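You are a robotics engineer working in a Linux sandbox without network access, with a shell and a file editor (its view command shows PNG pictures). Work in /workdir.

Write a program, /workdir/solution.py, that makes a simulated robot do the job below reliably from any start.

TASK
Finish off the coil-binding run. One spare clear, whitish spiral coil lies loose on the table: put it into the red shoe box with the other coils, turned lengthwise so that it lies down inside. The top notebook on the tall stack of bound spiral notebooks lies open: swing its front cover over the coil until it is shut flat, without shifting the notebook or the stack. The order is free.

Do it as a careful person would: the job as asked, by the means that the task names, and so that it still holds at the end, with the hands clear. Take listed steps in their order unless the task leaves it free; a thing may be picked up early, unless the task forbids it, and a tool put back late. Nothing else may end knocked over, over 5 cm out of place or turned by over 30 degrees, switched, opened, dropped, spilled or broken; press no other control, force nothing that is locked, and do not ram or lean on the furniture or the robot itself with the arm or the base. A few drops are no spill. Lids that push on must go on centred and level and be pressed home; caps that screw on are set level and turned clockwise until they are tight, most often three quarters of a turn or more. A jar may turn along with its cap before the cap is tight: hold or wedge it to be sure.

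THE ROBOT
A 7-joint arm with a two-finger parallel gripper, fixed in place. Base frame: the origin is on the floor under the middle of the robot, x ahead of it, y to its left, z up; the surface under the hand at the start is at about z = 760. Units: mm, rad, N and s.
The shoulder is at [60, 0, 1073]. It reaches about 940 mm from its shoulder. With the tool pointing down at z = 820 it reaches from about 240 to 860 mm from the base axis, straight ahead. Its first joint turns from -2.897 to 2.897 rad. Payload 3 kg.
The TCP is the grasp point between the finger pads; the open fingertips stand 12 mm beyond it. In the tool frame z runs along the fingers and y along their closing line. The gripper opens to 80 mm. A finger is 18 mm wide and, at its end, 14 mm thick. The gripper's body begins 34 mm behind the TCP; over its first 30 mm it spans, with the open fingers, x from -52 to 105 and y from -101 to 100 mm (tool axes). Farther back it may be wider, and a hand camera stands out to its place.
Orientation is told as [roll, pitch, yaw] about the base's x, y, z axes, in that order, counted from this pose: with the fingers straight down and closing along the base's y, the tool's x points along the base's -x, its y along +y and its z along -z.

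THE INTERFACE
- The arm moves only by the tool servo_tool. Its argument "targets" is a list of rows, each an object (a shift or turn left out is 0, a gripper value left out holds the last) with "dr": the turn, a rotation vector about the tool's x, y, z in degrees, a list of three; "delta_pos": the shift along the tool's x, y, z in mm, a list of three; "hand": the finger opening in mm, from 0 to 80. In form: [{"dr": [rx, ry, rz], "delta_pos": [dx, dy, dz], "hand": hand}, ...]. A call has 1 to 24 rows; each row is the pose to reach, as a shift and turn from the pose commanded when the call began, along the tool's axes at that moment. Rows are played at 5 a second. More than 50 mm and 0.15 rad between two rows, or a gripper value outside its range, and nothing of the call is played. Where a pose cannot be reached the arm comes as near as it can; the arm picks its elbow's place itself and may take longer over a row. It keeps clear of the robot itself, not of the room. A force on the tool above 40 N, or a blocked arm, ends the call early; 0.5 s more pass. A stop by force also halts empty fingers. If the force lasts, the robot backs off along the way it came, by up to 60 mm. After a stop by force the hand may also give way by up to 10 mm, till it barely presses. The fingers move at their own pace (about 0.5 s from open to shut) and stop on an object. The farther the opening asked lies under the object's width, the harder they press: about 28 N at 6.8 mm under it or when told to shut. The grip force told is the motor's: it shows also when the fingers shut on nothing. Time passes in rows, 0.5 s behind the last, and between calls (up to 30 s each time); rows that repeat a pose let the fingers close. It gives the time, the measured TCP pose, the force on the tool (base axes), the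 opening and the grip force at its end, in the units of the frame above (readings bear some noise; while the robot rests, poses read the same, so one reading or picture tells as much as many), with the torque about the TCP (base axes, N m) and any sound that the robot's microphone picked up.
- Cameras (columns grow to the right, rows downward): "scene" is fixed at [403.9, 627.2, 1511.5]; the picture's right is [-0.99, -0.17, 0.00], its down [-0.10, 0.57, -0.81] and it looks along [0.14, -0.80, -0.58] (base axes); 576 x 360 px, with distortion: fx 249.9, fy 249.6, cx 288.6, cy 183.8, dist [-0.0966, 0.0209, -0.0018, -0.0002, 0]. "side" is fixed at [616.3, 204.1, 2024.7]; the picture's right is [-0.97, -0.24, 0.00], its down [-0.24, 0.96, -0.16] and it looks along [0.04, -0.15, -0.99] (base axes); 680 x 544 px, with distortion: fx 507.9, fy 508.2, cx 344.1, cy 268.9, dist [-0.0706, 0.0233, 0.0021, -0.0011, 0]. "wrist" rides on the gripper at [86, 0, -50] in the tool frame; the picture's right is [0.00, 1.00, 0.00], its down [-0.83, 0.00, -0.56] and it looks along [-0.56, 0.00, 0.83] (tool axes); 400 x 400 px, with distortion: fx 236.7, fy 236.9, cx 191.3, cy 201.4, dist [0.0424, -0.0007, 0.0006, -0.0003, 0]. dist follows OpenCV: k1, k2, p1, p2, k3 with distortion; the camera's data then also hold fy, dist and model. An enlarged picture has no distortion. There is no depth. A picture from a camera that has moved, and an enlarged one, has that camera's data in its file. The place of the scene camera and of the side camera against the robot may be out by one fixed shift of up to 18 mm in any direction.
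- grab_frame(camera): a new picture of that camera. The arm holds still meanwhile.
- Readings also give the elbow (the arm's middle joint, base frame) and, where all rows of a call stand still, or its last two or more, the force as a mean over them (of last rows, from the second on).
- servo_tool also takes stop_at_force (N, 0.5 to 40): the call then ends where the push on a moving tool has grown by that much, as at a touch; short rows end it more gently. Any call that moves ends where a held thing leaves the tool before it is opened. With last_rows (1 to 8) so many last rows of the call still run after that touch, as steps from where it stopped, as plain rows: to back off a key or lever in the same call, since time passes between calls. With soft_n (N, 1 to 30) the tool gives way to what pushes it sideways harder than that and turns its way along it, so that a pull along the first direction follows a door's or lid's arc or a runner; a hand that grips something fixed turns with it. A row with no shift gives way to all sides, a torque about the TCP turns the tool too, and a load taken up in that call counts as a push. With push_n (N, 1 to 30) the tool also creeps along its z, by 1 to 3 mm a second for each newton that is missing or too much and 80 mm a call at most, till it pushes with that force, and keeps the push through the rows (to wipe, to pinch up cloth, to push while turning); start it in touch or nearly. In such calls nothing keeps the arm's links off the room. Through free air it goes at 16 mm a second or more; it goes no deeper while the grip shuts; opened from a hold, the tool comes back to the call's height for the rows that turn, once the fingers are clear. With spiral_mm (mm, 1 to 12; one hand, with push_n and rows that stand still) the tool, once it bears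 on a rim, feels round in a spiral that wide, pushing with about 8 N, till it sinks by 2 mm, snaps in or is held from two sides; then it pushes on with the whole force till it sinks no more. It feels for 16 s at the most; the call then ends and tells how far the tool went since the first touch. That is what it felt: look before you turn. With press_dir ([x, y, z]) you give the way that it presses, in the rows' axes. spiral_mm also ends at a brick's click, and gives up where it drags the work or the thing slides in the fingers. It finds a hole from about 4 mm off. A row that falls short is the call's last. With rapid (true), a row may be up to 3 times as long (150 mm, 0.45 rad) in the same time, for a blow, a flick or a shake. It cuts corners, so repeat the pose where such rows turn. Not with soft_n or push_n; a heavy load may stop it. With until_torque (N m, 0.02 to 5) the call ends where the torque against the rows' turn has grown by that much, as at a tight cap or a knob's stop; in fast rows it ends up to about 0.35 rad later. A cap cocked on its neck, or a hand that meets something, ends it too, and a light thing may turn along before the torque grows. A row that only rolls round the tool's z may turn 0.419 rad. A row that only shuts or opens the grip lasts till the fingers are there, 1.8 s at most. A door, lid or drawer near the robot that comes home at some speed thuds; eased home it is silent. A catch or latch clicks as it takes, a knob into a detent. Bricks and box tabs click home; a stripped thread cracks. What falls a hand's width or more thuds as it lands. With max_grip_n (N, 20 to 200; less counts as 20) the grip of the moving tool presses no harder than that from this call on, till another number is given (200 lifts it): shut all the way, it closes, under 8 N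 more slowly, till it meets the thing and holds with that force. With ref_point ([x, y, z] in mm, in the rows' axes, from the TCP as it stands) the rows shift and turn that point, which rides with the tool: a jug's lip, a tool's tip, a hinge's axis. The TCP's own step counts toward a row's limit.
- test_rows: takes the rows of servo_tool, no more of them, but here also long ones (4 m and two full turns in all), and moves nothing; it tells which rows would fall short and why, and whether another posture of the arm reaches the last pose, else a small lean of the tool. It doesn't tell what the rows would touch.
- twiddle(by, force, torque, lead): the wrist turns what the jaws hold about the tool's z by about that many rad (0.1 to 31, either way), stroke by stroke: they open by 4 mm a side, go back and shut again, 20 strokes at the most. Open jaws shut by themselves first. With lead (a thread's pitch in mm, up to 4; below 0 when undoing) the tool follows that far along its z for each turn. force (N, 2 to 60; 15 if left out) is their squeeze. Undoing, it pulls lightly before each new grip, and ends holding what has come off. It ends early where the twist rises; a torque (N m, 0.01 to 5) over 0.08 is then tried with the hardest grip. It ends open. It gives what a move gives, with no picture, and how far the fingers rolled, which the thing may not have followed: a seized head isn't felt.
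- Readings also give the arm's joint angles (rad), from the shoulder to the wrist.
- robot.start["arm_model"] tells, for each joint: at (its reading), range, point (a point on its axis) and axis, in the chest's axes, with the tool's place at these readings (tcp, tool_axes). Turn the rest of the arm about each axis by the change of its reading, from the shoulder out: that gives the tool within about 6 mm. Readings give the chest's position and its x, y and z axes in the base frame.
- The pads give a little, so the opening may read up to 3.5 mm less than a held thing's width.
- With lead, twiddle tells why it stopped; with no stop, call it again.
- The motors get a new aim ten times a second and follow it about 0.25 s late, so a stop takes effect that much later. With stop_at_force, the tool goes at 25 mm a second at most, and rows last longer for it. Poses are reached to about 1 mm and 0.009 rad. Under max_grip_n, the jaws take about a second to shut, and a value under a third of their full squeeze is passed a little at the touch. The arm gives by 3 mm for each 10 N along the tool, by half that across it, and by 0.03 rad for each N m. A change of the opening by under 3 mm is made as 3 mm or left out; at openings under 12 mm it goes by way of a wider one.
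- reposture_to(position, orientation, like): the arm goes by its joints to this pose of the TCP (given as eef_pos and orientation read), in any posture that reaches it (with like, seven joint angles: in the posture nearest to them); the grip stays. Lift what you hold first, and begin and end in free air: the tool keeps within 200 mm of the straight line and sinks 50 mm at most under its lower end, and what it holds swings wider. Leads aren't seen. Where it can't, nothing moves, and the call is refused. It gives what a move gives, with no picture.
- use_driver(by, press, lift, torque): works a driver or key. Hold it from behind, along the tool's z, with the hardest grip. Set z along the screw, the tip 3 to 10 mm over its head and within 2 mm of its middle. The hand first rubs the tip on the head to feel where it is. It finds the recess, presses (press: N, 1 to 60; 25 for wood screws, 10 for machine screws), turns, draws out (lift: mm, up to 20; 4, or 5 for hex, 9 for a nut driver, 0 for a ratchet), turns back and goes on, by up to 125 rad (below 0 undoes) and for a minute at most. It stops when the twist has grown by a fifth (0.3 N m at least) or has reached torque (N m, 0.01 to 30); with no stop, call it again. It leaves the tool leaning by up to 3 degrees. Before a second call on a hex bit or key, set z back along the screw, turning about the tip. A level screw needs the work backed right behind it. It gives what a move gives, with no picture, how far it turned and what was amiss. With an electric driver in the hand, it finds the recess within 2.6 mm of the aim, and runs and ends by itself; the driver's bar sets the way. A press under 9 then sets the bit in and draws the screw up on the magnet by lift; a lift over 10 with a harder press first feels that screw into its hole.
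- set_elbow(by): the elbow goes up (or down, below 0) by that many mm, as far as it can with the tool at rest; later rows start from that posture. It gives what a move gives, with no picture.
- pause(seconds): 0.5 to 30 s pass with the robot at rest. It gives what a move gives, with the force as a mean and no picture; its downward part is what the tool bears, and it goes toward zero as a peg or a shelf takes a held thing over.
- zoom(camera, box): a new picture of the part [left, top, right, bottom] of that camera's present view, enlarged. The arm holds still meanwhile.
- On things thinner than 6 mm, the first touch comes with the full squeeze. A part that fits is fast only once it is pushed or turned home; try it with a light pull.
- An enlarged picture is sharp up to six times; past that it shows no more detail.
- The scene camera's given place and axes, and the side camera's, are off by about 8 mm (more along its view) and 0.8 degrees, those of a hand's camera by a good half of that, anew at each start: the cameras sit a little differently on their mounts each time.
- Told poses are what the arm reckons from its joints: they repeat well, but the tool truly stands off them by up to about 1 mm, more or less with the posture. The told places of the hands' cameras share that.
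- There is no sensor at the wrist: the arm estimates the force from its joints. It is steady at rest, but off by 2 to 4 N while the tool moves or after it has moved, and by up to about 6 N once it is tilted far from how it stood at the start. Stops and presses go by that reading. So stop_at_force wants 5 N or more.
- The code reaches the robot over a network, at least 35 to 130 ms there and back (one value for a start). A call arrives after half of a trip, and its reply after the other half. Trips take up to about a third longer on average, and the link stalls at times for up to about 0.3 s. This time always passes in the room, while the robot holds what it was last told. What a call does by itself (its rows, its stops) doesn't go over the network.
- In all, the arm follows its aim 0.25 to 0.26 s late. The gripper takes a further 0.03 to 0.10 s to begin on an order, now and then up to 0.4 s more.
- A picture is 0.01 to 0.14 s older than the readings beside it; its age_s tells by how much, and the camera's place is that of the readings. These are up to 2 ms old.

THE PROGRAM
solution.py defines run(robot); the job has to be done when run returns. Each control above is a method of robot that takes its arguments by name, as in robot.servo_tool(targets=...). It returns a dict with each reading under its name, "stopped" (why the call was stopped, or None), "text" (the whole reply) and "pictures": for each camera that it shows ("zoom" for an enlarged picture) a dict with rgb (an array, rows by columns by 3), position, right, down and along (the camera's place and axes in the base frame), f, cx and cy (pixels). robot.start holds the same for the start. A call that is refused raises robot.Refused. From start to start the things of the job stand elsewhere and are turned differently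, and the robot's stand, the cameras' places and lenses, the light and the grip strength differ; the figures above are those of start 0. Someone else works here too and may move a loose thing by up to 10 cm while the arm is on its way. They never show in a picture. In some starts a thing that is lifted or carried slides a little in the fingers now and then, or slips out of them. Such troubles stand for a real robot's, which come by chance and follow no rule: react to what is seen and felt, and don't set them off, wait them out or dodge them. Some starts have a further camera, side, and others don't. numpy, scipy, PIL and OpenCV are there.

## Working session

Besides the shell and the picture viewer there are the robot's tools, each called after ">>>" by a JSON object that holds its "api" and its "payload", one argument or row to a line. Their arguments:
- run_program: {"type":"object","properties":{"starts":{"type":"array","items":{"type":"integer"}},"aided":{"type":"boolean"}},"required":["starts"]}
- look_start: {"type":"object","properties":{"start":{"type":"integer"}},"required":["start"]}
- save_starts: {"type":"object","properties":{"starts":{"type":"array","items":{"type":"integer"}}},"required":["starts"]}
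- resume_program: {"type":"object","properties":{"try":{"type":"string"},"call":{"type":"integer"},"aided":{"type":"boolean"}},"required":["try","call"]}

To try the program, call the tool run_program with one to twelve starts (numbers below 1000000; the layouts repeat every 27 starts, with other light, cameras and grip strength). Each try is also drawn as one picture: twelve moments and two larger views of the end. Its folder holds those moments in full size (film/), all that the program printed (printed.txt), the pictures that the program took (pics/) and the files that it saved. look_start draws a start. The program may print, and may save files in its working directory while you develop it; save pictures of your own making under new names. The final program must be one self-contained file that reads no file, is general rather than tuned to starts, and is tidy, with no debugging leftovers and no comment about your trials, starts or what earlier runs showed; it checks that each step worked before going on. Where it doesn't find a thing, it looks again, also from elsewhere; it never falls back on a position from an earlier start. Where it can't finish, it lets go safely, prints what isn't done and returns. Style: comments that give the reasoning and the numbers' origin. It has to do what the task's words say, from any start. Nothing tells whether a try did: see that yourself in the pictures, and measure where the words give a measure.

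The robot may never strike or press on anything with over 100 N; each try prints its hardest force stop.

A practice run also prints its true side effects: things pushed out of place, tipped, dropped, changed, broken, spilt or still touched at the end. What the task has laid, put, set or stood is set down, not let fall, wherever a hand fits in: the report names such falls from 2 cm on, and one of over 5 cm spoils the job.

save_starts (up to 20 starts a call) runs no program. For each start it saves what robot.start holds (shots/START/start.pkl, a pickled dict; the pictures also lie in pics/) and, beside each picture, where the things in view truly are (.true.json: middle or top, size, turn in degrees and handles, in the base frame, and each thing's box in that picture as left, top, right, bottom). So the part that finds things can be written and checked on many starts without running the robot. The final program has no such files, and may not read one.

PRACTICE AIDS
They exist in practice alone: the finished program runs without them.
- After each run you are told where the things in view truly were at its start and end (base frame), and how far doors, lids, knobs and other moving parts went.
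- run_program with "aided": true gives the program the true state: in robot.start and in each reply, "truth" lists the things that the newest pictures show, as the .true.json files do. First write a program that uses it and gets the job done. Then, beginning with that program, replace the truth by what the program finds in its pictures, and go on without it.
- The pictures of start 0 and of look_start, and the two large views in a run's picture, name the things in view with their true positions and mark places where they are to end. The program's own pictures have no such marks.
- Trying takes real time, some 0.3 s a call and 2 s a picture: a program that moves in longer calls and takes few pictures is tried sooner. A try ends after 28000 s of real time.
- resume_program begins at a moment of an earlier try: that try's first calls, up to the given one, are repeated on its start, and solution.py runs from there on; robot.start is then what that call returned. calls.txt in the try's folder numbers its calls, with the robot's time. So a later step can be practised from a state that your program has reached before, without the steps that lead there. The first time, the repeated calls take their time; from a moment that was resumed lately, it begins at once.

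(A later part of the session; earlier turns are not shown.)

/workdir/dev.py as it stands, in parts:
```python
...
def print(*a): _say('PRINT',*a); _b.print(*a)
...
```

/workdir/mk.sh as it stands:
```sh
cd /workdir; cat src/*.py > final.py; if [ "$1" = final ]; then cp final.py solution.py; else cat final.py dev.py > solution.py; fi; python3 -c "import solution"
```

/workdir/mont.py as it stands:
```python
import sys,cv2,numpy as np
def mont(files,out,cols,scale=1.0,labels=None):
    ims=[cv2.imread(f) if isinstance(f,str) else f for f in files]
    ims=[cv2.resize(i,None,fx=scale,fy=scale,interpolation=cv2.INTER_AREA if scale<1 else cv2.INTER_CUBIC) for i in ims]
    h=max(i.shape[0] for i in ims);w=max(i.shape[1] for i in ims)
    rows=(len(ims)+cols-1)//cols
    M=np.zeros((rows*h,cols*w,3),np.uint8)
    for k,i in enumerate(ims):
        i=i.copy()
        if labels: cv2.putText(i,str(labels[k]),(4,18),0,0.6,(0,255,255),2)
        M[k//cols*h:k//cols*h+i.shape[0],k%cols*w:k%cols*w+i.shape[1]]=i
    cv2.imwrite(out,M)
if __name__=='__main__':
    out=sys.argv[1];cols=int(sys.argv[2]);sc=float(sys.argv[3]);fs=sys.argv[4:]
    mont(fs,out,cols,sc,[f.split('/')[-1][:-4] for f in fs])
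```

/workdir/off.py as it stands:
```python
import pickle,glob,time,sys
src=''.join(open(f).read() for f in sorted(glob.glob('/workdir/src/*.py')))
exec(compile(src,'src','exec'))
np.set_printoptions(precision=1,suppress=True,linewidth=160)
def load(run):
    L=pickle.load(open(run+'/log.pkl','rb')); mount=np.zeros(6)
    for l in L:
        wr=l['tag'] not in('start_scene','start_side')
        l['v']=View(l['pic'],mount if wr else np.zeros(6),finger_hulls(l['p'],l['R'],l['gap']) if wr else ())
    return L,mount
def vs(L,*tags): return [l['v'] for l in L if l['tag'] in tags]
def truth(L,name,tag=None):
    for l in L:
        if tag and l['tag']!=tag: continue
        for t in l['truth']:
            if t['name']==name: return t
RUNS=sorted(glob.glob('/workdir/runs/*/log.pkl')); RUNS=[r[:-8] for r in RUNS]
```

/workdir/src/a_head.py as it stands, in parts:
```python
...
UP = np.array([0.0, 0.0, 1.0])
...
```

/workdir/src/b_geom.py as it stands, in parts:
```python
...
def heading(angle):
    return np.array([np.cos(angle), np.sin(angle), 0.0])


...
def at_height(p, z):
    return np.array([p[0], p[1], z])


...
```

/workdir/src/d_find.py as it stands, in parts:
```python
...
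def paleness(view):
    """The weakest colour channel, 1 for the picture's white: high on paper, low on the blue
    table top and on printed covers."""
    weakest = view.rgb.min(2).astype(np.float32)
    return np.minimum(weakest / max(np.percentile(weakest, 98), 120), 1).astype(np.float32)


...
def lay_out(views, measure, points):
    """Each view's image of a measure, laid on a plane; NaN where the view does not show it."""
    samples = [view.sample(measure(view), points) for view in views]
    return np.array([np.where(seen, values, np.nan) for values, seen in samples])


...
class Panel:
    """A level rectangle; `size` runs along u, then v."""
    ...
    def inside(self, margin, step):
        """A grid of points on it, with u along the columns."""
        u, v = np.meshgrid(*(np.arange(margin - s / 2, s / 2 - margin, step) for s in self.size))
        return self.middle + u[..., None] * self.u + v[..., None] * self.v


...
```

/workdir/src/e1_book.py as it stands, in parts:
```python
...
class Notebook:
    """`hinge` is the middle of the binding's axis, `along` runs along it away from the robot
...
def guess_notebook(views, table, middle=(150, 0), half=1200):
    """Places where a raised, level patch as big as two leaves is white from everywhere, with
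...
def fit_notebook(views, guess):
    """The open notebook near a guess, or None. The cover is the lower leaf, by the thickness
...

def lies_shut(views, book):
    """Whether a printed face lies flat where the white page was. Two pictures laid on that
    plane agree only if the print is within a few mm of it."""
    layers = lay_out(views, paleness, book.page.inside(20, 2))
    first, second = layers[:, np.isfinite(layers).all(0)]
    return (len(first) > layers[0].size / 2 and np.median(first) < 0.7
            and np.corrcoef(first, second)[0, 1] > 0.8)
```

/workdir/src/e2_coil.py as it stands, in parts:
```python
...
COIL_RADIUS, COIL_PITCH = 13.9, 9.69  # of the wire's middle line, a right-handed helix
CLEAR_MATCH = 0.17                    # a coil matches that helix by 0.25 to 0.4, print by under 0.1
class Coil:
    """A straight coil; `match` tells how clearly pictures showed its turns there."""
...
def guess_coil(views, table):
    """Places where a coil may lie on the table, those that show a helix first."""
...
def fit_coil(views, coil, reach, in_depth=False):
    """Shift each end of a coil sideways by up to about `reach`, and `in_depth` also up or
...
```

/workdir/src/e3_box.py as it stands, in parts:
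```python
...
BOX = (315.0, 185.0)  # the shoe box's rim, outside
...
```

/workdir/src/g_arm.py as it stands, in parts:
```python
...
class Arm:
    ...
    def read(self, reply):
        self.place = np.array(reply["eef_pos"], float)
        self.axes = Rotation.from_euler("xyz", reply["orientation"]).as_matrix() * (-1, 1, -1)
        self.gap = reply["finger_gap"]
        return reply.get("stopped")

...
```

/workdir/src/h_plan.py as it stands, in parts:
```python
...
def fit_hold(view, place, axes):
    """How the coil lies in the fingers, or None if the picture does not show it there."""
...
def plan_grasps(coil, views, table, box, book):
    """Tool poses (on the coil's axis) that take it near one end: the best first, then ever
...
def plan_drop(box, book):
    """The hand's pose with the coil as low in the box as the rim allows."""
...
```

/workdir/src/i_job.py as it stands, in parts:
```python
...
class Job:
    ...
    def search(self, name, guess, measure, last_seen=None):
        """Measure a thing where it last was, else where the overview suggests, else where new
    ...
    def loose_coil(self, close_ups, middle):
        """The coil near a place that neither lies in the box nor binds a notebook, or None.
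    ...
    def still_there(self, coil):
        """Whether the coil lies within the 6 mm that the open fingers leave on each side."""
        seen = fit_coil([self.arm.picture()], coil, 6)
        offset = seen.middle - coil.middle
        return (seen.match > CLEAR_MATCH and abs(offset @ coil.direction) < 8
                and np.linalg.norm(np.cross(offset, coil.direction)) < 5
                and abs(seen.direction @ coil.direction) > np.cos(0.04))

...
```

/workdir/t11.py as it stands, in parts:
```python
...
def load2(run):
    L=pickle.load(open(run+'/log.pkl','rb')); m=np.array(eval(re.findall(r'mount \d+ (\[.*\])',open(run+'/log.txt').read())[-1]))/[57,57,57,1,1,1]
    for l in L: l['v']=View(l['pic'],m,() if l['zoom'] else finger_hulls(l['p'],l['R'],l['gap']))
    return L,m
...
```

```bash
            arm.go(above)
            if not there:
                break
        return False

    def check_hold(self):
        """Measure how the coil lies in the fingers, since it may slide. Returns the picture."""
        view = self.arm.picture()
        if self.arm.gap < COIL_HALF:
            raise Trouble("the coil slipped out of the fingers")
        self.hold = fit_hold(view, self.arm.place, self.arm.axes) or self.hold
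        # The pads end 12 mm beyond the TCP, and a far end that points up is not set down.
        if self.hold.depth > 20 or not -0.1 < self.hold.slope < 0.6:
            raise Trouble("the coil has slid too far in the fingers")
        return view

    def clear_height(self, axes):
        """How high the TCP must be for the coil to pass 30 mm over the box's rim."""
        lowest = held_coil(np.zeros(3), axes, self.hold).ends()[:, 2].min() - COIL_HALF
        return self.box.middle[2] + 30 - lowest

    def carry(self, place, axes):
        """Bring the coil over a pose in the box. It is turned on the way, where it and the
        hand, 220 mm around its middle, sweep clear of the tall stack."""
        arm, book = self.arm, self.book
        self.check_hold()
        height = max(self.clear_height(arm.axes), self.clear_height(axes))
        arm.rise(height)
        to_middle = held_coil(np.zeros(3), np.eye(3), self.hold).middle
        pivot = (arm.place + arm.axes @ to_middle + self.box.middle) / 2
        if book:
            pivot -= book.along * max(0, (pivot - book.hinge) @ book.along + LEAF[1] / 2 + 220)
        arm.go(at_height(pivot - arm.axes @ to_middle, height))
        arm.go(at_height(pivot - axes @ to_middle, height), axes)
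        arm.lift_elbow()
        self.check_hold()
        arm.rise(self.clear_height(axes))
        arm.go(at_height(place, arm.place[2]), axes)

    def lay_in(self):
        """Carry the coil to the box and lower it until the hand meets the rim. It is let go
        only if it is then seen to be inside and low."""
        arm = self.arm
        for _ in range(3):
            place, axes = plan_drop(self.box, self.book)
            self.carry(place, axes)
            if unmoved(self.check_hold(), cardness, self.box, BOX_EDGE):
                arm.go(place + 90 * UP, axes, step=25)
                arm.feel(place - 10 * UP)
                self.check_hold()
                coil = held_coil(arm.place, arm.axes, self.hold)
                if is_inside(coil, self.box, 35):
                    arm.grip(38)  # wider, a finger would push the wall
                    self.hold = None
                    return
            self.find_box()
        raise Trouble("the coil could not be lowered into the box")

    def let_go(self):
        """Set down whatever is held on what is under it, then clear the hand."""
        arm = self.arm
        if self.hold and arm.gap > COIL_HALF:
            arm.feel(at_height(arm.place, self.table))
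            arm.grip(38)
        self.hold = None
        arm.rise(self.table + 240)
        arm.grip(80)

    def lies_in_box(self, wire_before):
        """Whether no coil leans out of the box and its whole length has gained pale wire. One
        more pale coil gives half as much again or more, other light about a tenth."""
        close_ups = self.find_box()
        gain = pale_wire_in(self.box, close_ups) / wire_before
        return np.all(gain > 1.2) and not self.loose_coil(close_ups, self.box.middle)

    def stow_coil(self):
        arm = self.arm
        arm.lift_elbow()
        close_ups = self.find_box()
        wire_before = pale_wire_in(self.box, close_ups)
        last_seen = None
        for _ in range(5):
            coil, views = self.search("the loose coil", guess_coil, self.measure_coil, last_seen)
            last_seen = coil.middle
            try:
                if not self.pick(coil, views):
                    continue
                self.lay_in()
            except Trouble as trouble:
                print(f"Moving the coil: {trouble}.")
            last_seen = at_height(arm.place + GRIP_OFFSET * arm.axes[:, 0], self.table)
            self.let_go()
            if self.lies_in_box(wire_before):
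                return
        raise Trouble("it could not be brought there")


def run(robot):
    job = Job(robot)
    for step, what in ((job.shut_notebook, "shutting the notebook"),
                       (job.stow_coil, "putting the coil in the box")):
        try:
            step()
        except (Trouble, robot.Refused) as trouble:
            print(f"Not done: {what} ({trouble}).")
            with contextlib.suppress(Trouble, robot.Refused):
                job.let_go()
EOF
sed -i 's/^import collections$/import collections\nimport contextlib/' src/a_head.py
python3 - <<'EOF'
s=open('dev.py').read()
s=s.replace("'guess_notebook fit_notebook lies_shut guess_box fit_box fit_panel guess_coil fit_coil plan_grasps plan_drop'","'guess_notebook fit_notebook lies_shut guess_box fit_box fit_panel guess_coil fit_coil plan_grasps plan_drop fit_hold unmoved pale_wire_in pale_coils'")
s=s.replace("'pick still_there in_hand box_unmoved lay_in lies_in_box swing_cover let_go'","'pick still_there lay_in lies_in_box swing_cover let_go measure_coil'")
s=s.replace("('look_from','look_down_at')","('look_from','look_down_at','look_along')")
s=s.replace("    if isinstance(x,View)","    if isinstance(x,Hold): return 'H(%.0f,%.0f°,%.0f,%.0f°)'%(x.depth,x.slope*57.3,x.aside,x.skew*57.3)\n    if isinstance(x,View)")
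open('dev.py','w').write(s)
EOF
sh mk.sh; wc -l final.py; awk 'length>100' final.py; python3 -m pyflakes final.py 2>&1 | head
```

```text
1112 final.py
    return sorted(guesses, key=lambda g: -fit_coil(views, Coil(g.place, heading(g.angle)), 12).match)
python3.13: No module named pyflakes
```

```bash
cd /workdir && python3 - <<'EOF'
s=open('src/e2_coil.py').read()
s=s.replace('''    return sorted(guesses, key=lambda g: -fit_coil(views, Coil(g.place, heading(g.angle)), 12).match)
''','''    return sorted(guesses, reverse=True,
                  key=lambda guess: fit_coil(views, Coil(guess.place, heading(guess.angle)), 12).match)
''').replace("key=lambda guess: fit_coil(views, Coil(guess.place, heading(guess.angle)), 12).match)","key=lambda g: fit_coil(views, Coil(g.place, heading(g.angle)), 12).match)")
open('src/e2_coil.py','w').write(s)
EOF
cat > t19.py <<'EOF'
from t11 import *
def logged(r,pat): return re.findall(pat,open(r+'/log.txt').read())
def getbox(r):
    a=logged(r,r'fit_box -> Panel\(\[(.*?)\] (.*?)°')[0]; return Panel([float(x) for x in a[0].split()],np.radians(float(a[1])),BOX)
class A: pass
for r in sorted(glob.glob('runs/01[234]_*')):
    L,m=load2(r); t0=time.time(); o=[]
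    S=vs(L,'survey'); B=vs(L,'measure_notebook')[:3]
    g=guess_notebook(S,760)[0]; book=fit_notebook(B,guess_notebook(B,760,g.place,480)[0])
    o.append(str(lies_shut(vs(L,'shut_notebook'),book))[0])
    box=getbox(r); G=guess_coil(S,760)
    V=[l['v'] for l in L if l['tag']=='measure_coil' and not l['zoom']]; Z=[l['v'] for l in L if l['tag']=='measure_coil' and l['zoom']]
    j=Job.__new__(Job); j.table=760; j.box=box; j.book=book
    c=j.loose_coil(Z,G[0].place); el=c.direction[2]; c=Coil(c.middle,at_height(c.direction,0),c.match)
    o.append('guess off %.0f m%.2f el%.3f'%(np.linalg.norm(c.middle-G[0].place),c.match,el))
    P=plan_grasps(c,V,760,box,book); old=logged(r,r'plan_grasps -> \[\[\[(.*?)\], R\(x.*? z(\[.*?\])')[0]
    o.append('grasp %s %s n%d'%((P[0][0]-np.array(old[0].split(),float)).round(1),np.abs(P[0][1][:,2]-eval(old[1])).max().round(2),len(P)))
    j.arm=A()
    for v in vs(L,'still_there'):
        j.arm.picture=lambda:v; o.append(str(j.still_there(c))[0])
    old=logged(r,r'plan_drop -> \[\[(.*?)\]')[0]; o.append('drop %.1f'%np.linalg.norm(plan_drop(box,book)[0]-np.array(old.split(),float)))
    o+=['%.0f,%.0f°'%(h.depth,h.slope*57.3) if h else 'None' for h in [fit_hold(l['v'],l['p'],l['R']) for l in L if l['tag']=='in_hand']]
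    print(r[-2:],*o,'%.0fs'%(time.time()-t0))
EOF
python3 t19.py
```

```text
27 T guess off 3 m0.38 el-0.007 grasp [-0.   0.1 -0.4] 0.12 n2 T T T drop 0.8 9,10° 8,10° 10,6° 11s
28 T guess off 13 m0.38 el-0.004 grasp [ 0.1 -0.3  0. ] 0.12 n2 T T T drop 0.9 15,9° 15,9° 16,5° 10s
29 T guess off 20 m0.37 el0.001 grasp [ 0.3  0.7 -0.3] 0.12 n2 T T T drop 0.8 11,10° 11,9° 11,6° 10s
33 T guess off 9 m0.38 el-0.002 grasp [-0.1  0.2 -0. ] 0.12 n2 T T T drop 0.8 10,9° 10,9° 10,7° 9s
35 T guess off 7 m0.37 el-0.003 grasp [ 0.1  0.6 -0.3] 0.12 n2 T T T drop 0.8 11,10° 11,9° 15,5° 10s
36 T guess off 5 m0.37 el-0.006 grasp [-0.1  0.1 -0.1] 0.12 n2 T T T drop 0.9 12,9° 11,10° 12,7° 10s
38 T guess off 5 m0.37 el-0.002 grasp [ 0.1  0.3 -0.2] 0.12 n2 T T T drop 0.9 11,9° 11,10° 11,7° 10s
40 T guess off 6 m0.38 el0.000 grasp [-0.8  0.   0.3] 0.12 n2 T T T drop 1.0 12,8° 14,8° 12,7° 10s
41 T guess off 7 m0.37 el-0.005 grasp [0.2 0.1 0.4] 0.12 n2 T T T drop 0.8 11,10° 12,9° 11,6° 9s
42 T guess off 12 m0.37 el-0.001 grasp [ 0.1 -0.5 -0.8] 0.12 n2 T T T drop 0.8 11,11° 12,14° 11,5° 9s
43 T guess off 11 m0.37 el0.002 grasp [-0.1  0.3 -0.9] 0.12 n2 T T T drop 0.9 13,12° 15,11° 15,6° 9s
44 T guess off 6 m0.38 el-0.005 grasp [-0.   0.1 -0.1] 0.12 n2 T T T drop 0.8 12,9° 11,10° 10,7° 10s
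32 T guess off 5 m0.37 el-0.006 grasp [-0.1  0.4 -0.3] 0.0 n2 T T T drop 0.1 6,11° 7,9° 7,8° 10s
39 T guess off 4 m0.38 el-0.002 grasp [0.2 0.4 0.3] 0.0 n2 T T T drop 0.1 8,9° 8,8° 7,8° 10s
45 T guess off 3 m0.38 el-0.004 grasp [-0.2  0.1 -0.3] 0.0 n2 T T T drop 0.1 7,13° 8,13° 7,8° 10s
47 T guess off 4 m0.38 el-0.004 grasp [-0.1 -0.2  0.1] 0.0 n2 T T T drop 0.1 4,11° 7,9° 7,8° 10s
48 T guess off 11 m0.38 el-0.004 grasp [-0.1  0.6 -0.2] 0.0 n2 T T T drop 0.1 7,10° 8,9° 8,8° 11s
49 T guess off 3 m0.38 el-0.001 grasp [-0.1 -0.5  0.2] 0.0 n2 T T T drop 0.1 7,9° 7,10° 6,8° 11s
50 T guess off 18 m0.37 el-0.002 grasp [-0.3  0.5 -0.1] 0.0 n2 T T T drop 0.1 6,10° 8,8° 8,8° 11s
51 T guess off 7 m0.37 el-0.006 grasp [0.2 0.8 0.1] 0.0 n2 T T T drop 0.0 7,10° 7,12° 6,7° 11s
52 T guess off 2 m0.36 el-0.003 grasp [0.1 0.5 0.3] 0.0 n2 T T T drop 0.1 9,7° 7,9° 7,6° 11s
53 T guess off 4 m0.35 el-0.008 grasp [ 0.2 -0.2  0.2] 0.0 n2 T T T drop 0.1 6,9° 6,10° 7,8° 12s
54 T guess off 7 m0.36 el-0.002 grasp [-0.   0.5  0.1] 0.0 n2 T T T drop 0.1 10s
55 T guess off 6 m0.38 el-0.008 grasp [-0.1 -0.3 -0. ] 0.0 n2 T T T drop 0.1 9s
56 T guess off 8 m0.34 el-0.002 grasp [-0.2  2.6  0.4] 0.0 n2 T T T drop 0.1 9s
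57 T guess off 3 m0.38 el-0.003 grasp [ 0.2 -0.4  0.2] 0.0 n2 T T T drop 0.2 9s
58 T guess off 8 m0.38 el-0.004 grasp [-0.1  0.3  0.1] 0.0 n2 T T T drop 0.1 9s
59 T guess off 7 m0.38 el-0.005 grasp [-0.2 -0.6  0.1] 0.0 n2 T T T drop 0.1 9s
60 T guess off 4 m0.37 el0.001 grasp [-0.  -0.4 -0.1] 0.0 n2 T T T drop 0.1 9s
61 F guess off 3 m0.38 el0.004 grasp [-0.3  1.1 -0.6] 0.0 n2 T T T drop 0.1 9s
62 T guess off 6 m0.37 el-0.004 grasp [-0.2 -0.3 -0.2] 0.0 n2 T T T drop 0.0 8s
63 T guess off 7 m0.38 el-0.007 grasp [ 0.1 -0.2 -0.2] 0.0 n2 T T T drop 0.1 9s
```

```bash
cd /workdir && grep -E 'lies_shut|fit_notebook|mount' runs/014_start61/log.txt; cat > t20.py <<'EOF'
from t11 import *
from mont import mont
I=[]
for r in sorted(glob.glob('runs/01[234]_*')):
    L,m=load2(r)
    a=re.findall(r'fit_notebook -> Book\(\[(.*?)\] (.*?)°',open(r+'/log.txt').read())[0]; al=heading(np.radians(float(a[1])))
    book=Notebook(np.array(a[0].split(),float),np.cross(UP,al))
    V=vs(L,'shut_notebook')[:2]; o=[]
    for dz in (-8,-6,-4,-2,0,2,4,6,8,15):
        layers = lay_out(V, paleness, book.page.inside(20, 2)+dz*UP)
        f, s = layers[:, np.isfinite(layers).all(0)]; o.append(np.corrcoef(f,s)[0,1])
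    print(r[-2:],'%.0f'%book.page.middle[2],'%.2f %.2f'%(len(f)/layers[0].size,np.median(f)),' '.join('%.2f'%x for x in o))
    if r[-2:]=='61': mont([v.rgb[...,::-1].copy() for v in V],'v/a.png',2,1,['a','b'])
EOF
python3 t20.py
```

```text
  12.4 mount 6 [-0.38, -0.19, -0.04, -1.18, 0.62, -4.66]
  22.2 mount 9 [-0.15, -0.36, -0.03, 0.87, 2.4, -4.2]
  22.2 fit_notebook -> Book([ 849.9   48.4 1021.4] -1.0°)
  50.6 mount 11 [-0.0, -0.29, -0.14, 2.17, 3.34, -3.86]
  50.6 lies_shut -> True
  58.8 mount 13 [-0.11, -0.22, -0.04, -0.64, 0.93, -3.11]
  65.7 mount 15 [-0.23, -0.19, 0.02, -2.08, -0.45, -2.8]
  76.1 mount 17 [-0.5, -0.52, 0.09, -0.05, -1.25, -3.61]
27 1035 1.00 0.42 0.97 0.97 0.93 0.87 0.79 0.72 0.66 0.60 0.56 0.52
28 1031 1.00 0.37 0.83 0.90 0.96 0.99 0.97 0.92 0.85 0.77 0.70 0.52
29 1033 1.00 0.42 0.80 0.87 0.92 0.94 0.92 0.87 0.80 0.72 0.65 0.50
33 1028 1.00 0.37 0.77 0.85 0.92 0.97 0.98 0.94 0.87 0.79 0.71 0.51
35 1029 1.00 0.30 0.70 0.77 0.84 0.92 0.96 0.91 0.83 0.75 0.68 0.48
36 1030 1.00 0.38 0.77 0.84 0.92 0.97 0.95 0.88 0.80 0.72 0.65 0.50
38 1029 1.00 0.40 0.74 0.82 0.89 0.96 0.96 0.90 0.81 0.73 0.66 0.49
40 1031 1.00 0.35 0.86 0.93 0.95 0.92 0.84 0.76 0.68 0.60 0.54 0.44
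41 1031 1.00 0.38 0.92 0.97 0.99 0.96 0.91 0.83 0.75 0.68 0.62 0.50
42 1030 1.00 0.31 0.75 0.82 0.91 0.97 0.94 0.85 0.76 0.69 0.62 0.49
43 1032 1.00 0.38 0.80 0.86 0.91 0.92 0.88 0.82 0.74 0.67 0.61 0.48
44 1030 1.00 0.34 0.75 0.82 0.90 0.96 0.97 0.92 0.84 0.76 0.68 0.50
32 1029 1.00 0.32 0.82 0.89 0.95 0.98 0.97 0.93 0.86 0.78 0.71 0.54
39 1031 1.00 0.40 0.81 0.89 0.95 0.98 0.95 0.88 0.80 0.72 0.65 0.51
45 1029 1.00 0.31 0.81 0.88 0.95 0.98 0.97 0.92 0.84 0.76 0.69 0.52
47 1033 1.00 0.35 0.89 0.95 0.98 0.97 0.92 0.85 0.77 0.70 0.63 0.49
48 1030 1.00 0.29 0.82 0.89 0.95 0.98 0.96 0.90 0.82 0.74 0.67 0.50
49 1032 1.00 0.38 0.82 0.89 0.95 0.97 0.94 0.87 0.79 0.71 0.64 0.49
50 1030 1.00 0.33 0.67 0.74 0.82 0.91 0.96 0.93 0.84 0.75 0.68 0.48
51 1030 1.00 0.38 0.83 0.90 0.95 0.99 0.98 0.94 0.88 0.81 0.74 0.55
52 1030 1.00 0.44 0.77 0.84 0.91 0.96 0.96 0.89 0.81 0.73 0.66 0.51
53 1032 1.00 0.40 0.77 0.86 0.94 0.94 0.84 0.76 0.69 0.62 0.56 0.46
54 1031 1.00 0.42 0.76 0.84 0.92 0.97 0.93 0.85 0.77 0.70 0.63 0.50
55 1031 1.00 0.38 0.74 0.82 0.89 0.96 0.98 0.95 0.88 0.81 0.73 0.54
56 1028 1.00 0.28 0.69 0.75 0.84 0.93 0.93 0.82 0.74 0.67 0.59 0.44
57 1031 1.00 0.40 0.80 0.88 0.94 0.98 0.98 0.94 0.86 0.78 0.71 0.53
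58 1030 1.00 0.30 0.78 0.85 0.93 0.97 0.96 0.90 0.82 0.74 0.66 0.49
59 1028 1.00 0.30 0.80 0.87 0.93 0.98 0.98 0.94 0.88 0.80 0.72 0.54
60 1030 1.00 0.43 0.81 0.88 0.95 0.98 0.96 0.90 0.82 0.74 0.67 0.52
61 1029 1.00 0.28 0.67 0.73 0.77 0.79 0.76 0.71 0.65 0.58 0.52 0.35
62 1030 1.00 0.46 0.81 0.88 0.94 0.98 0.97 0.91 0.84 0.76 0.69 0.52
63 1033 1.00 0.37 0.97 0.99 0.97 0.91 0.84 0.77 0.70 0.64 0.59 0.50
```

View /workdir/v/a.png

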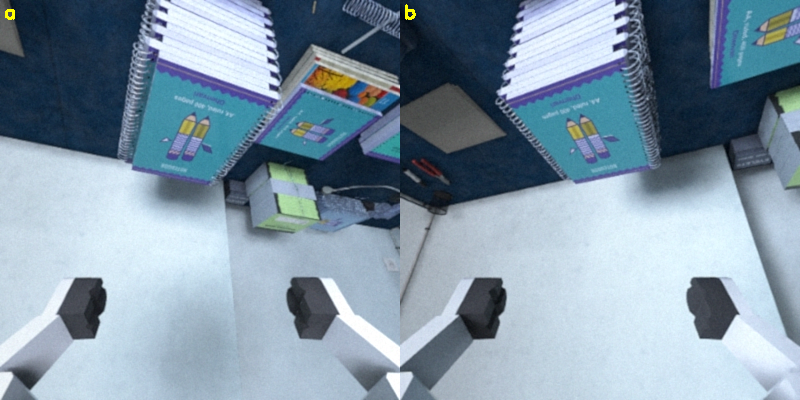

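```bash
cd /workdir && cat > t21.py <<'EOF'
from t11 import *
rows=[]
for r in sorted(glob.glob('runs/01[234]_*')):
    t=open(r+'/log.txt').read(); P=lambda s:(np.array(s[0].split(),float),np.radians(float(s[1])),float(s[2]))
    pat=r'fit_coil -> Coil\(\[(.*?)\] (.*?)° el .*? m=(.*?)\)'
    c=P(re.findall(pat,t.split('plan_grasps')[0])[-1]); S=[P(s) for s in re.findall(pat,t.split('plan_grasps')[1])[:3]]
    d=heading(c[1]); rows.append([x for s in S for x in ((s[0]-c[0])@d,np.cross(s[0]-c[0],d)[2],(s[1]-c[1])*100,s[2]*10)])
rows=np.array(rows); print(rows.min(0),rows.max(0),rows.std(0),sep='\n')
print(np.sort(np.abs(rows[:,[0,4,8]]).max(1)))
for r in sorted(glob.glob('runs/01[234]_*')):
    L,m=load2(r)
    a=re.findall(r'fit_notebook -> Book\(\[(.*?)\] (.*?)°',open(r+'/log.txt').read())[0]; al=heading(np.radians(float(a[1])))
    book=Notebook(np.array(a[0].split(),float),np.cross(UP,al))
    V=vs(L,'shut_notebook')[:2]
    def corr(V,dz):
        layers = lay_out(V, lambda v:cv2.GaussianBlur(paleness(v),(0,0),1), book.page.inside(20, 2)+dz*UP)
        f, s = layers[:, np.isfinite(layers).all(0)]; return np.corrcoef(f,s)[0,1]
    print(r[-2:],'%.2f/%.2f'%(max(corr(V,d) for d in (-6,-3,0,3)),corr(V,20)),end='  ')
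EOF
python3 t21.py
```

```text
[-1.3 -0.8 -0.2  3.6 -1.3 -1.6  0.   2.8 -1.3 -2.  -0.2  2.1]
[3.6 2.3 1.  4.1 5.5 2.3 0.7 3.6 4.5 2.5 0.9 3.4]
[1.  0.7 0.3 0.1 2.1 0.9 0.2 0.1 1.  1.  0.4 0.3]
[0.6 0.6 0.6 0.7 0.7 1.3 1.6 1.6 1.6 1.7 2.6 2.6 2.6 2.6 3.5 3.5 4.5 4.5 4.5 4.5 4.5 4.5 4.5 4.5 4.5 4.5 4.5 4.6 4.6 5.5 5.5 5.5]
27 0.98/0.58  28 0.98/0.55  29 0.96/0.55  33 0.99/0.54  35 0.98/0.49  36 0.97/0.55  38 0.98/0.53  40 0.95/0.50  41 0.98/0.55  42 0.98/0.55  43 0.96/0.56  44 0.98/0.51  32 0.98/0.55  39 0.98/0.55  45 0.98/0.52  47 0.98/0.50  48 0.98/0.54  49 0.98/0.52  50 0.98/0.51  51 0.99/0.56  52 0.98/0.55  53 0.99/0.53  54 0.98/0.56  55 0.99/0.56  56 0.97/0.50  57 0.99/0.54  58 0.97/0.49  59 0.98/0.54  60 0.98/0.54  61 0.85/0.36  62 0.98/0.53  63 0.99/0.53  
```

```bash
cd /workdir && python3 - <<'EOF'
s=open('src/e1_book.py').read()
i=s.index('def lies_shut')
s=s[:i]+'''def lies_shut(views, book):
    """Whether a printed face lies flat where the white page was, give or take 6 mm. Two
    pictures laid on its plane agree by over 0.9, on one 20 mm off by about 0.5."""
    def smooth_paleness(view):
        return cv2.GaussianBlur(paleness(view), (0, 0), 1)

    for lift in (0, -3, 3, -6):
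        layers = lay_out(views, smooth_paleness, book.page.inside(20, 2) + lift * UP)
        first, second = layers[:, np.isfinite(layers).all(0)]
        printed = len(first) > layers[0].size / 2 and np.median(first) < 0.7
        if printed and np.corrcoef(first, second)[0, 1] > 0.75:
            return True
    return False


'''
open('src/e1_book.py','w').write(s)
s=open('src/i_job.py').read()
s=s.replace("seen.match > CLEAR_MATCH and abs(offset @ coil.direction) < 8","seen.match > CLEAR_MATCH / 2 and abs(offset @ coil.direction) < COIL_PITCH")
open('src/i_job.py','w').write(s)
EOF
cat > sm.py <<'EOF'
import sys,re,glob
for r in sys.argv[1:]:
    t=open(r+'/log.txt').read().splitlines(); o=[]; w0=None
    for l in t:
        if 'plan_grasps' in l: o.append('gz'+re.search(r'z(\[.*?\])',l).group(1).replace(' ',''))
        m=re.search(r'feel -> (\S+)',l)
        if m: o.append('f%.0f'%float(m.group(1)))
        m=re.search(r'fit_hold -> (\S+)',l)
        if m: o.append(m.group(1))
        m=re.search(r'measure_coil -> \[Coil\((.*?)\)',l)
        if m: o.append(re.sub(r'\.\d| m=.*','',re.sub(' +',' ',m.group(1))))
        m=re.search(r'pale_wire_in -> (.*)',l)
        if m:
            w=eval(m.group(1)); w0=w0 or w
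            if w is not w0: o.append('gain%.2f'%min(a/b for a,b in zip(w,w0)))
        if 'False' in l or 'None' in l and ('fit_' in l or 'measure' in l) or 'RAISED' in l or 'PRINT' in l: o.append('!!'+l[7:90])
        if 'STOP' in l and 'as much as was asked' not in l: o.append('!!'+l[7:150])
        if 'lies_in_box -> True' in l: o.append('DONE')
    print(r.split('_')[-1],' '.join(o))
EOF
sh mk.sh
```

```text
(no output)
```

>>> {"api": "run_program", "payload": {
  "starts": [64,65,66,67,68,69]
}}

```text
start 64: the program ran to its end; ended at 124 s after 79 calls; force stops 0; side effects: none; picture: runs/015_start64/film.png
truly, at the start (base frame, mm): binding coil middle [635.0, 238.0, 775.0], turned -1.0 degrees; shoe box middle [496.0, -97.0, 816.0], turned -83.0 degrees; notebook cover middle [853.0, 58.0, 1012.0], turned to 180.0 degrees (shut 0.0, open 180.0)
truly, at the end (base frame, mm): binding coil middle [500.0, -147.0, 778.0], turned -85.0 degrees; shoe box middle [496.0, -97.0, 816.0], turned -83.0 degrees; notebook cover middle [849.0, -168.0, 1028.0], turned to -0.0 degrees (shut 0.0, open 180.0); spiral notebook middle [849.0, -150.0, 1020.0], turned -91.0 degrees; spiral notebook middle [847.0, -147.0, 986.0], turned -91.0 degrees; spiral notebook middle [847.0, -185.0, 1003.0], turned 89.0 degrees; spiral notebook middle [844.0, -143.0, 952.0], turned -91.0 degrees; spiral notebook middle [845.0, -178.0, 969.0], turned 89.0 degrees; spiral notebook middle [842.0, -143.0, 919.0], turned -91.0 degrees; spiral notebook middle [842.0, -179.0, 936.0], turned 89.0 degrees; binding coil middle [491.0, -28.0, 778.0], turned -83.0 degrees; binding coil middle [490.0, -72.0, 778.0], turned -83.0 degrees; spiral notebook middle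 [839.0, -140.0, 885.0], turned -91.0 degrees; binding coil middle [498.0, -119.0, 778.0], turned -85.0 degrees; spiral notebook middle [840.0, -176.0, 902.0], turned 89.0 degrees
truly, parts that move: notebook cover turns from 0 (shut) to 180 (open) degrees: 180 at the start, -0 to 180 on the way, -0 at the end

start 65: the program ran to its end; ended at 128 s after 80 calls; force stops 0; side effects: none; picture: runs/015_start65/film.png
truly, at the start (base frame, mm): binding coil middle [635.0, 338.0, 775.0], turned -1.0 degrees; shoe box middle [444.0, -187.0, 816.0], turned -98.0 degrees; notebook cover middle [853.0, 158.0, 1012.0], turned to 180.0 degrees (shut 0.0, open 180.0)
truly, at the end (base frame, mm): binding coil middle [447.0, -147.0, 778.0], turned -97.0 degrees; shoe box middle [444.0, -187.0, 816.0], turned -98.0 degrees; notebook cover middle [849.0, -68.0, 1028.0], turned to -0.0 degrees (shut 0.0, open 180.0); spiral notebook middle [849.0, -50.0, 1020.0], turned -91.0 degrees; spiral notebook middle [847.0, -85.0, 1003.0], turned 89.0 degrees; spiral notebook middle [847.0, -47.0, 986.0], turned -91.0 degrees; spiral notebook middle [845.0, -78.0, 969.0], turned 89.0 degrees; spiral notebook middle [844.0, -43.0, 952.0], turned -91.0 degrees; spiral notebook middle [842.0, -79.0, 936.0], turned 89.0 degrees; binding coil middle [458.0, -118.0, 778.0], turned -98.0 degrees; spiral notebook middle [842.0, -43.0, 919.0], turned -91.0 degrees; spiral notebook middle [840.0, -76.0, 902.0], turned 89.0 degrees; binding coil middle [438.0, -188.0, 778.0], turned -106.0 degrees; binding coil middle [442.0, -219.0, 778.0], turned -99.0 degrees; spiral notebook middle [839.0, -40.0, 885.0], turned -91.0 degrees
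truly, parts that move: notebook cover turns from 0 (shut) to 180 (open) degrees: 180 at the start, -0 to 180 on the way, -0 at the end; punch lever turns from 0 (shut) to 62 (open) degrees: -0 at the start, -0 to -0 on the way, -0 at the end

start 66: the program ran to its end; ended at 170 s after 114 calls; force stops 0; side effects: binding coil was let fall 2 cm into its place; picture: runs/015_start66/film.png
truly, at the start (base frame, mm): binding coil middle [688.0, -281.0, 775.0], turned -46.0 degrees; shoe box middle [326.0, -431.0, 816.0], turned -77.0 degrees; notebook cover middle [715.0, -562.0, 1012.0], turned to 180.0 degrees (shut 0.0, open 180.0)
truly, at the end (base frame, mm): binding coil middle [310.0, -351.0, 779.0], turned -72.0 degrees; shoe box middle [322.0, -392.0, 816.0], turned -70.0 degrees; notebook cover middle [552.0, -719.0, 1028.0], turned to -0.0 degrees (shut 0.0, open 180.0); spiral notebook middle [565.0, -707.0, 1020.0], turned -136.0 degrees; spiral notebook middle [566.0, -703.0, 986.0], turned -136.0 degrees; spiral notebook middle [539.0, -730.0, 1003.0], turned 44.0 degrees; spiral notebook middle [567.0, -698.0, 952.0], turned -136.0 degrees; spiral notebook middle [542.0, -723.0, 969.0], turned 44.0 degrees; binding coil middle [323.0, -431.0, 778.0], turned -79.0 degrees; binding coil middle [311.0, -407.0, 778.0], turned -84.0 degrees; binding coil middle [340.0, -459.0, 778.0], turned -72.0 degrees; binding coil middle [296.0, -371.0, 778.0], turned -85.0 degrees; spiral notebook middle [565.0, -696.0, 919.0], turned -136.0 degrees
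truly, parts that move: notebook cover turns from 0 (shut) to 180 (open) degrees: 180 at the start, -0 to 180 on the way, -0 at the end

start 67: the program ran to its end; ended at 127 s after 80 calls; force stops 0; side effects: none; picture: runs/015_start67/film.png
truly, at the start (base frame, mm): binding coil middle [635.0, 338.0, 775.0], turned -1.0 degrees; shoe box middle [472.0, -225.0, 816.0], turned -60.0 degrees; notebook cover middle [853.0, 158.0, 1012.0], turned to 180.0 degrees (shut 0.0, open 180.0)
truly, at the end (base frame, mm): binding coil middle [447.0, -191.0, 778.0], turned -59.0 degrees; shoe box middle [472.0, -225.0, 816.0], turned -60.0 degrees; notebook cover middle [849.0, -68.0, 1028.0], turned to -0.0 degrees (shut 0.0, open 180.0); spiral notebook middle [847.0, -85.0, 1003.0], turned 89.0 degrees; spiral notebook middle [849.0, -51.0, 1020.0], turned -91.0 degrees; spiral notebook middle [845.0, -78.0, 969.0], turned 89.0 degrees; spiral notebook middle [847.0, -47.0, 986.0], turned -91.0 degrees; spiral notebook middle [842.0, -80.0, 936.0], turned 89.0 degrees; spiral notebook middle [844.0, -43.0, 952.0], turned -91.0 degrees; spiral notebook middle [840.0, -76.0, 902.0], turned 89.0 degrees; spiral notebook middle [842.0, -43.0, 919.0], turned -91.0 degrees; binding coil middle [480.0, -232.0, 778.0], turned -60.0 degrees; binding coil middle [459.0, -210.0, 778.0], turned -59.0 degrees; spiral notebook middle [839.0, -40.0, 885.0], turned -91.0 degrees; spiral notebook middle [837.0, -73.0, 869.0], turned 89.0 degrees; binding coil middle [441.0, -163.0, 778.0], turned -61.0 degrees
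truly, parts that move: notebook cover turns from 0 (shut) to 180 (open) degrees: 180 at the start, -0 to 180 on the way, -0 at the end; punch lever turns from 0 (shut) to 62 (open) degrees: -0 at the start, -0 to -0 on the way, -0 at the end

start 68: the program ran to its end; ended at 116 s after 80 calls; force stops 0; side effects: none; picture: runs/015_start68/film.png
truly, at the start (base frame, mm): binding coil middle [635.0, 288.0, 775.0], turned -1.0 degrees; shoe box middle [454.0, -48.0, 816.0], turned -63.0 degrees; notebook cover middle [853.0, 108.0, 1012.0], turned to 180.0 degrees (shut 0.0, open 180.0)
truly, at the end (base frame, mm): binding coil middle [431.0, -6.0, 778.0], turned -63.0 degrees; shoe box middle [454.0, -48.0, 816.0], turned -63.0 degrees; notebook cover middle [849.0, -118.0, 1028.0], turned to -0.0 degrees (shut 0.0, open 180.0); spiral notebook middle [849.0, -100.0, 1020.0], turned -91.0 degrees; spiral notebook middle [847.0, -97.0, 986.0], turned -91.0 degrees; binding coil middle [424.0, 8.0, 778.0], turned -64.0 degrees; binding coil middle [441.0, -26.0, 778.0], turned -62.0 degrees; spiral notebook middle [847.0, -135.0, 1003.0], turned 89.0 degrees; binding coil middle [464.0, -61.0, 778.0], turned -63.0 degrees; spiral notebook middle [844.0, -93.0, 952.0], turned -91.0 degrees; spiral notebook middle [845.0, -128.0, 969.0], turned 89.0 degrees; binding coil middle [479.0, -102.0, 778.0], turned -63.0 degrees
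truly, parts that move: notebook cover turns from 0 (shut) to 180 (open) degrees: 180 at the start, -0 to 180 on the way, -0 at the end

start 69: the program ran to its end; ended at 123 s after 79 calls; force stops 0; side effects: none; picture: runs/015_start69/film.png
truly, at the start (base frame, mm): binding coil middle [635.0, 338.0, 775.0], turned -1.0 degrees; shoe box middle [467.0, -164.0, 816.0], turned -146.0 degrees; notebook cover middle [853.0, 158.0, 1012.0], turned to 180.0 degrees (shut 0.0, open 180.0)
truly, at the end (base frame, mm): binding coil middle [429.0, -188.0, 778.0], turned -147.0 degrees; shoe box middle [467.0, -164.0, 816.0], turned -146.0 degrees; notebook cover middle [849.0, -68.0, 1028.0], turned to -0.0 degrees (shut 0.0, open 180.0); spiral notebook middle [849.0, -51.0, 1020.0], turned -91.0 degrees; spiral notebook middle [847.0, -85.0, 1003.0], turned 89.0 degrees; spiral notebook middle [847.0, -47.0, 986.0], turned -91.0 degrees; spiral notebook middle [845.0, -78.0, 969.0], turned 89.0 degrees; spiral notebook middle [844.0, -43.0, 952.0], turned -91.0 degrees; spiral notebook middle [842.0, -80.0, 936.0], turned 89.0 degrees; spiral notebook middle [842.0, -43.0, 919.0], turned -91.0 degrees; spiral notebook middle [840.0, -76.0, 902.0], turned 89.0 degrees; binding coil middle [526.0, -128.0, 778.0], turned -146.0 degrees; binding coil middle [493.0, -143.0, 778.0], turned -146.0 degrees; spiral notebook middle [839.0, -40.0, 885.0], turned -91.0 degrees; spiral notebook middle [837.0, -73.0, 869.0], turned 89.0 degrees; binding coil middle [448.0, -178.0, 778.0], turned -147.0 degrees
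truly, parts that move: notebook cover turns from 0 (shut) to 180 (open) degrees: 180 at the start, -0 to 180 on the way, -0 at the end; punch lever turns from 0 (shut) to 62 (open) degrees: -0 at the start, -0 to -0 on the way, -0 at the end
```

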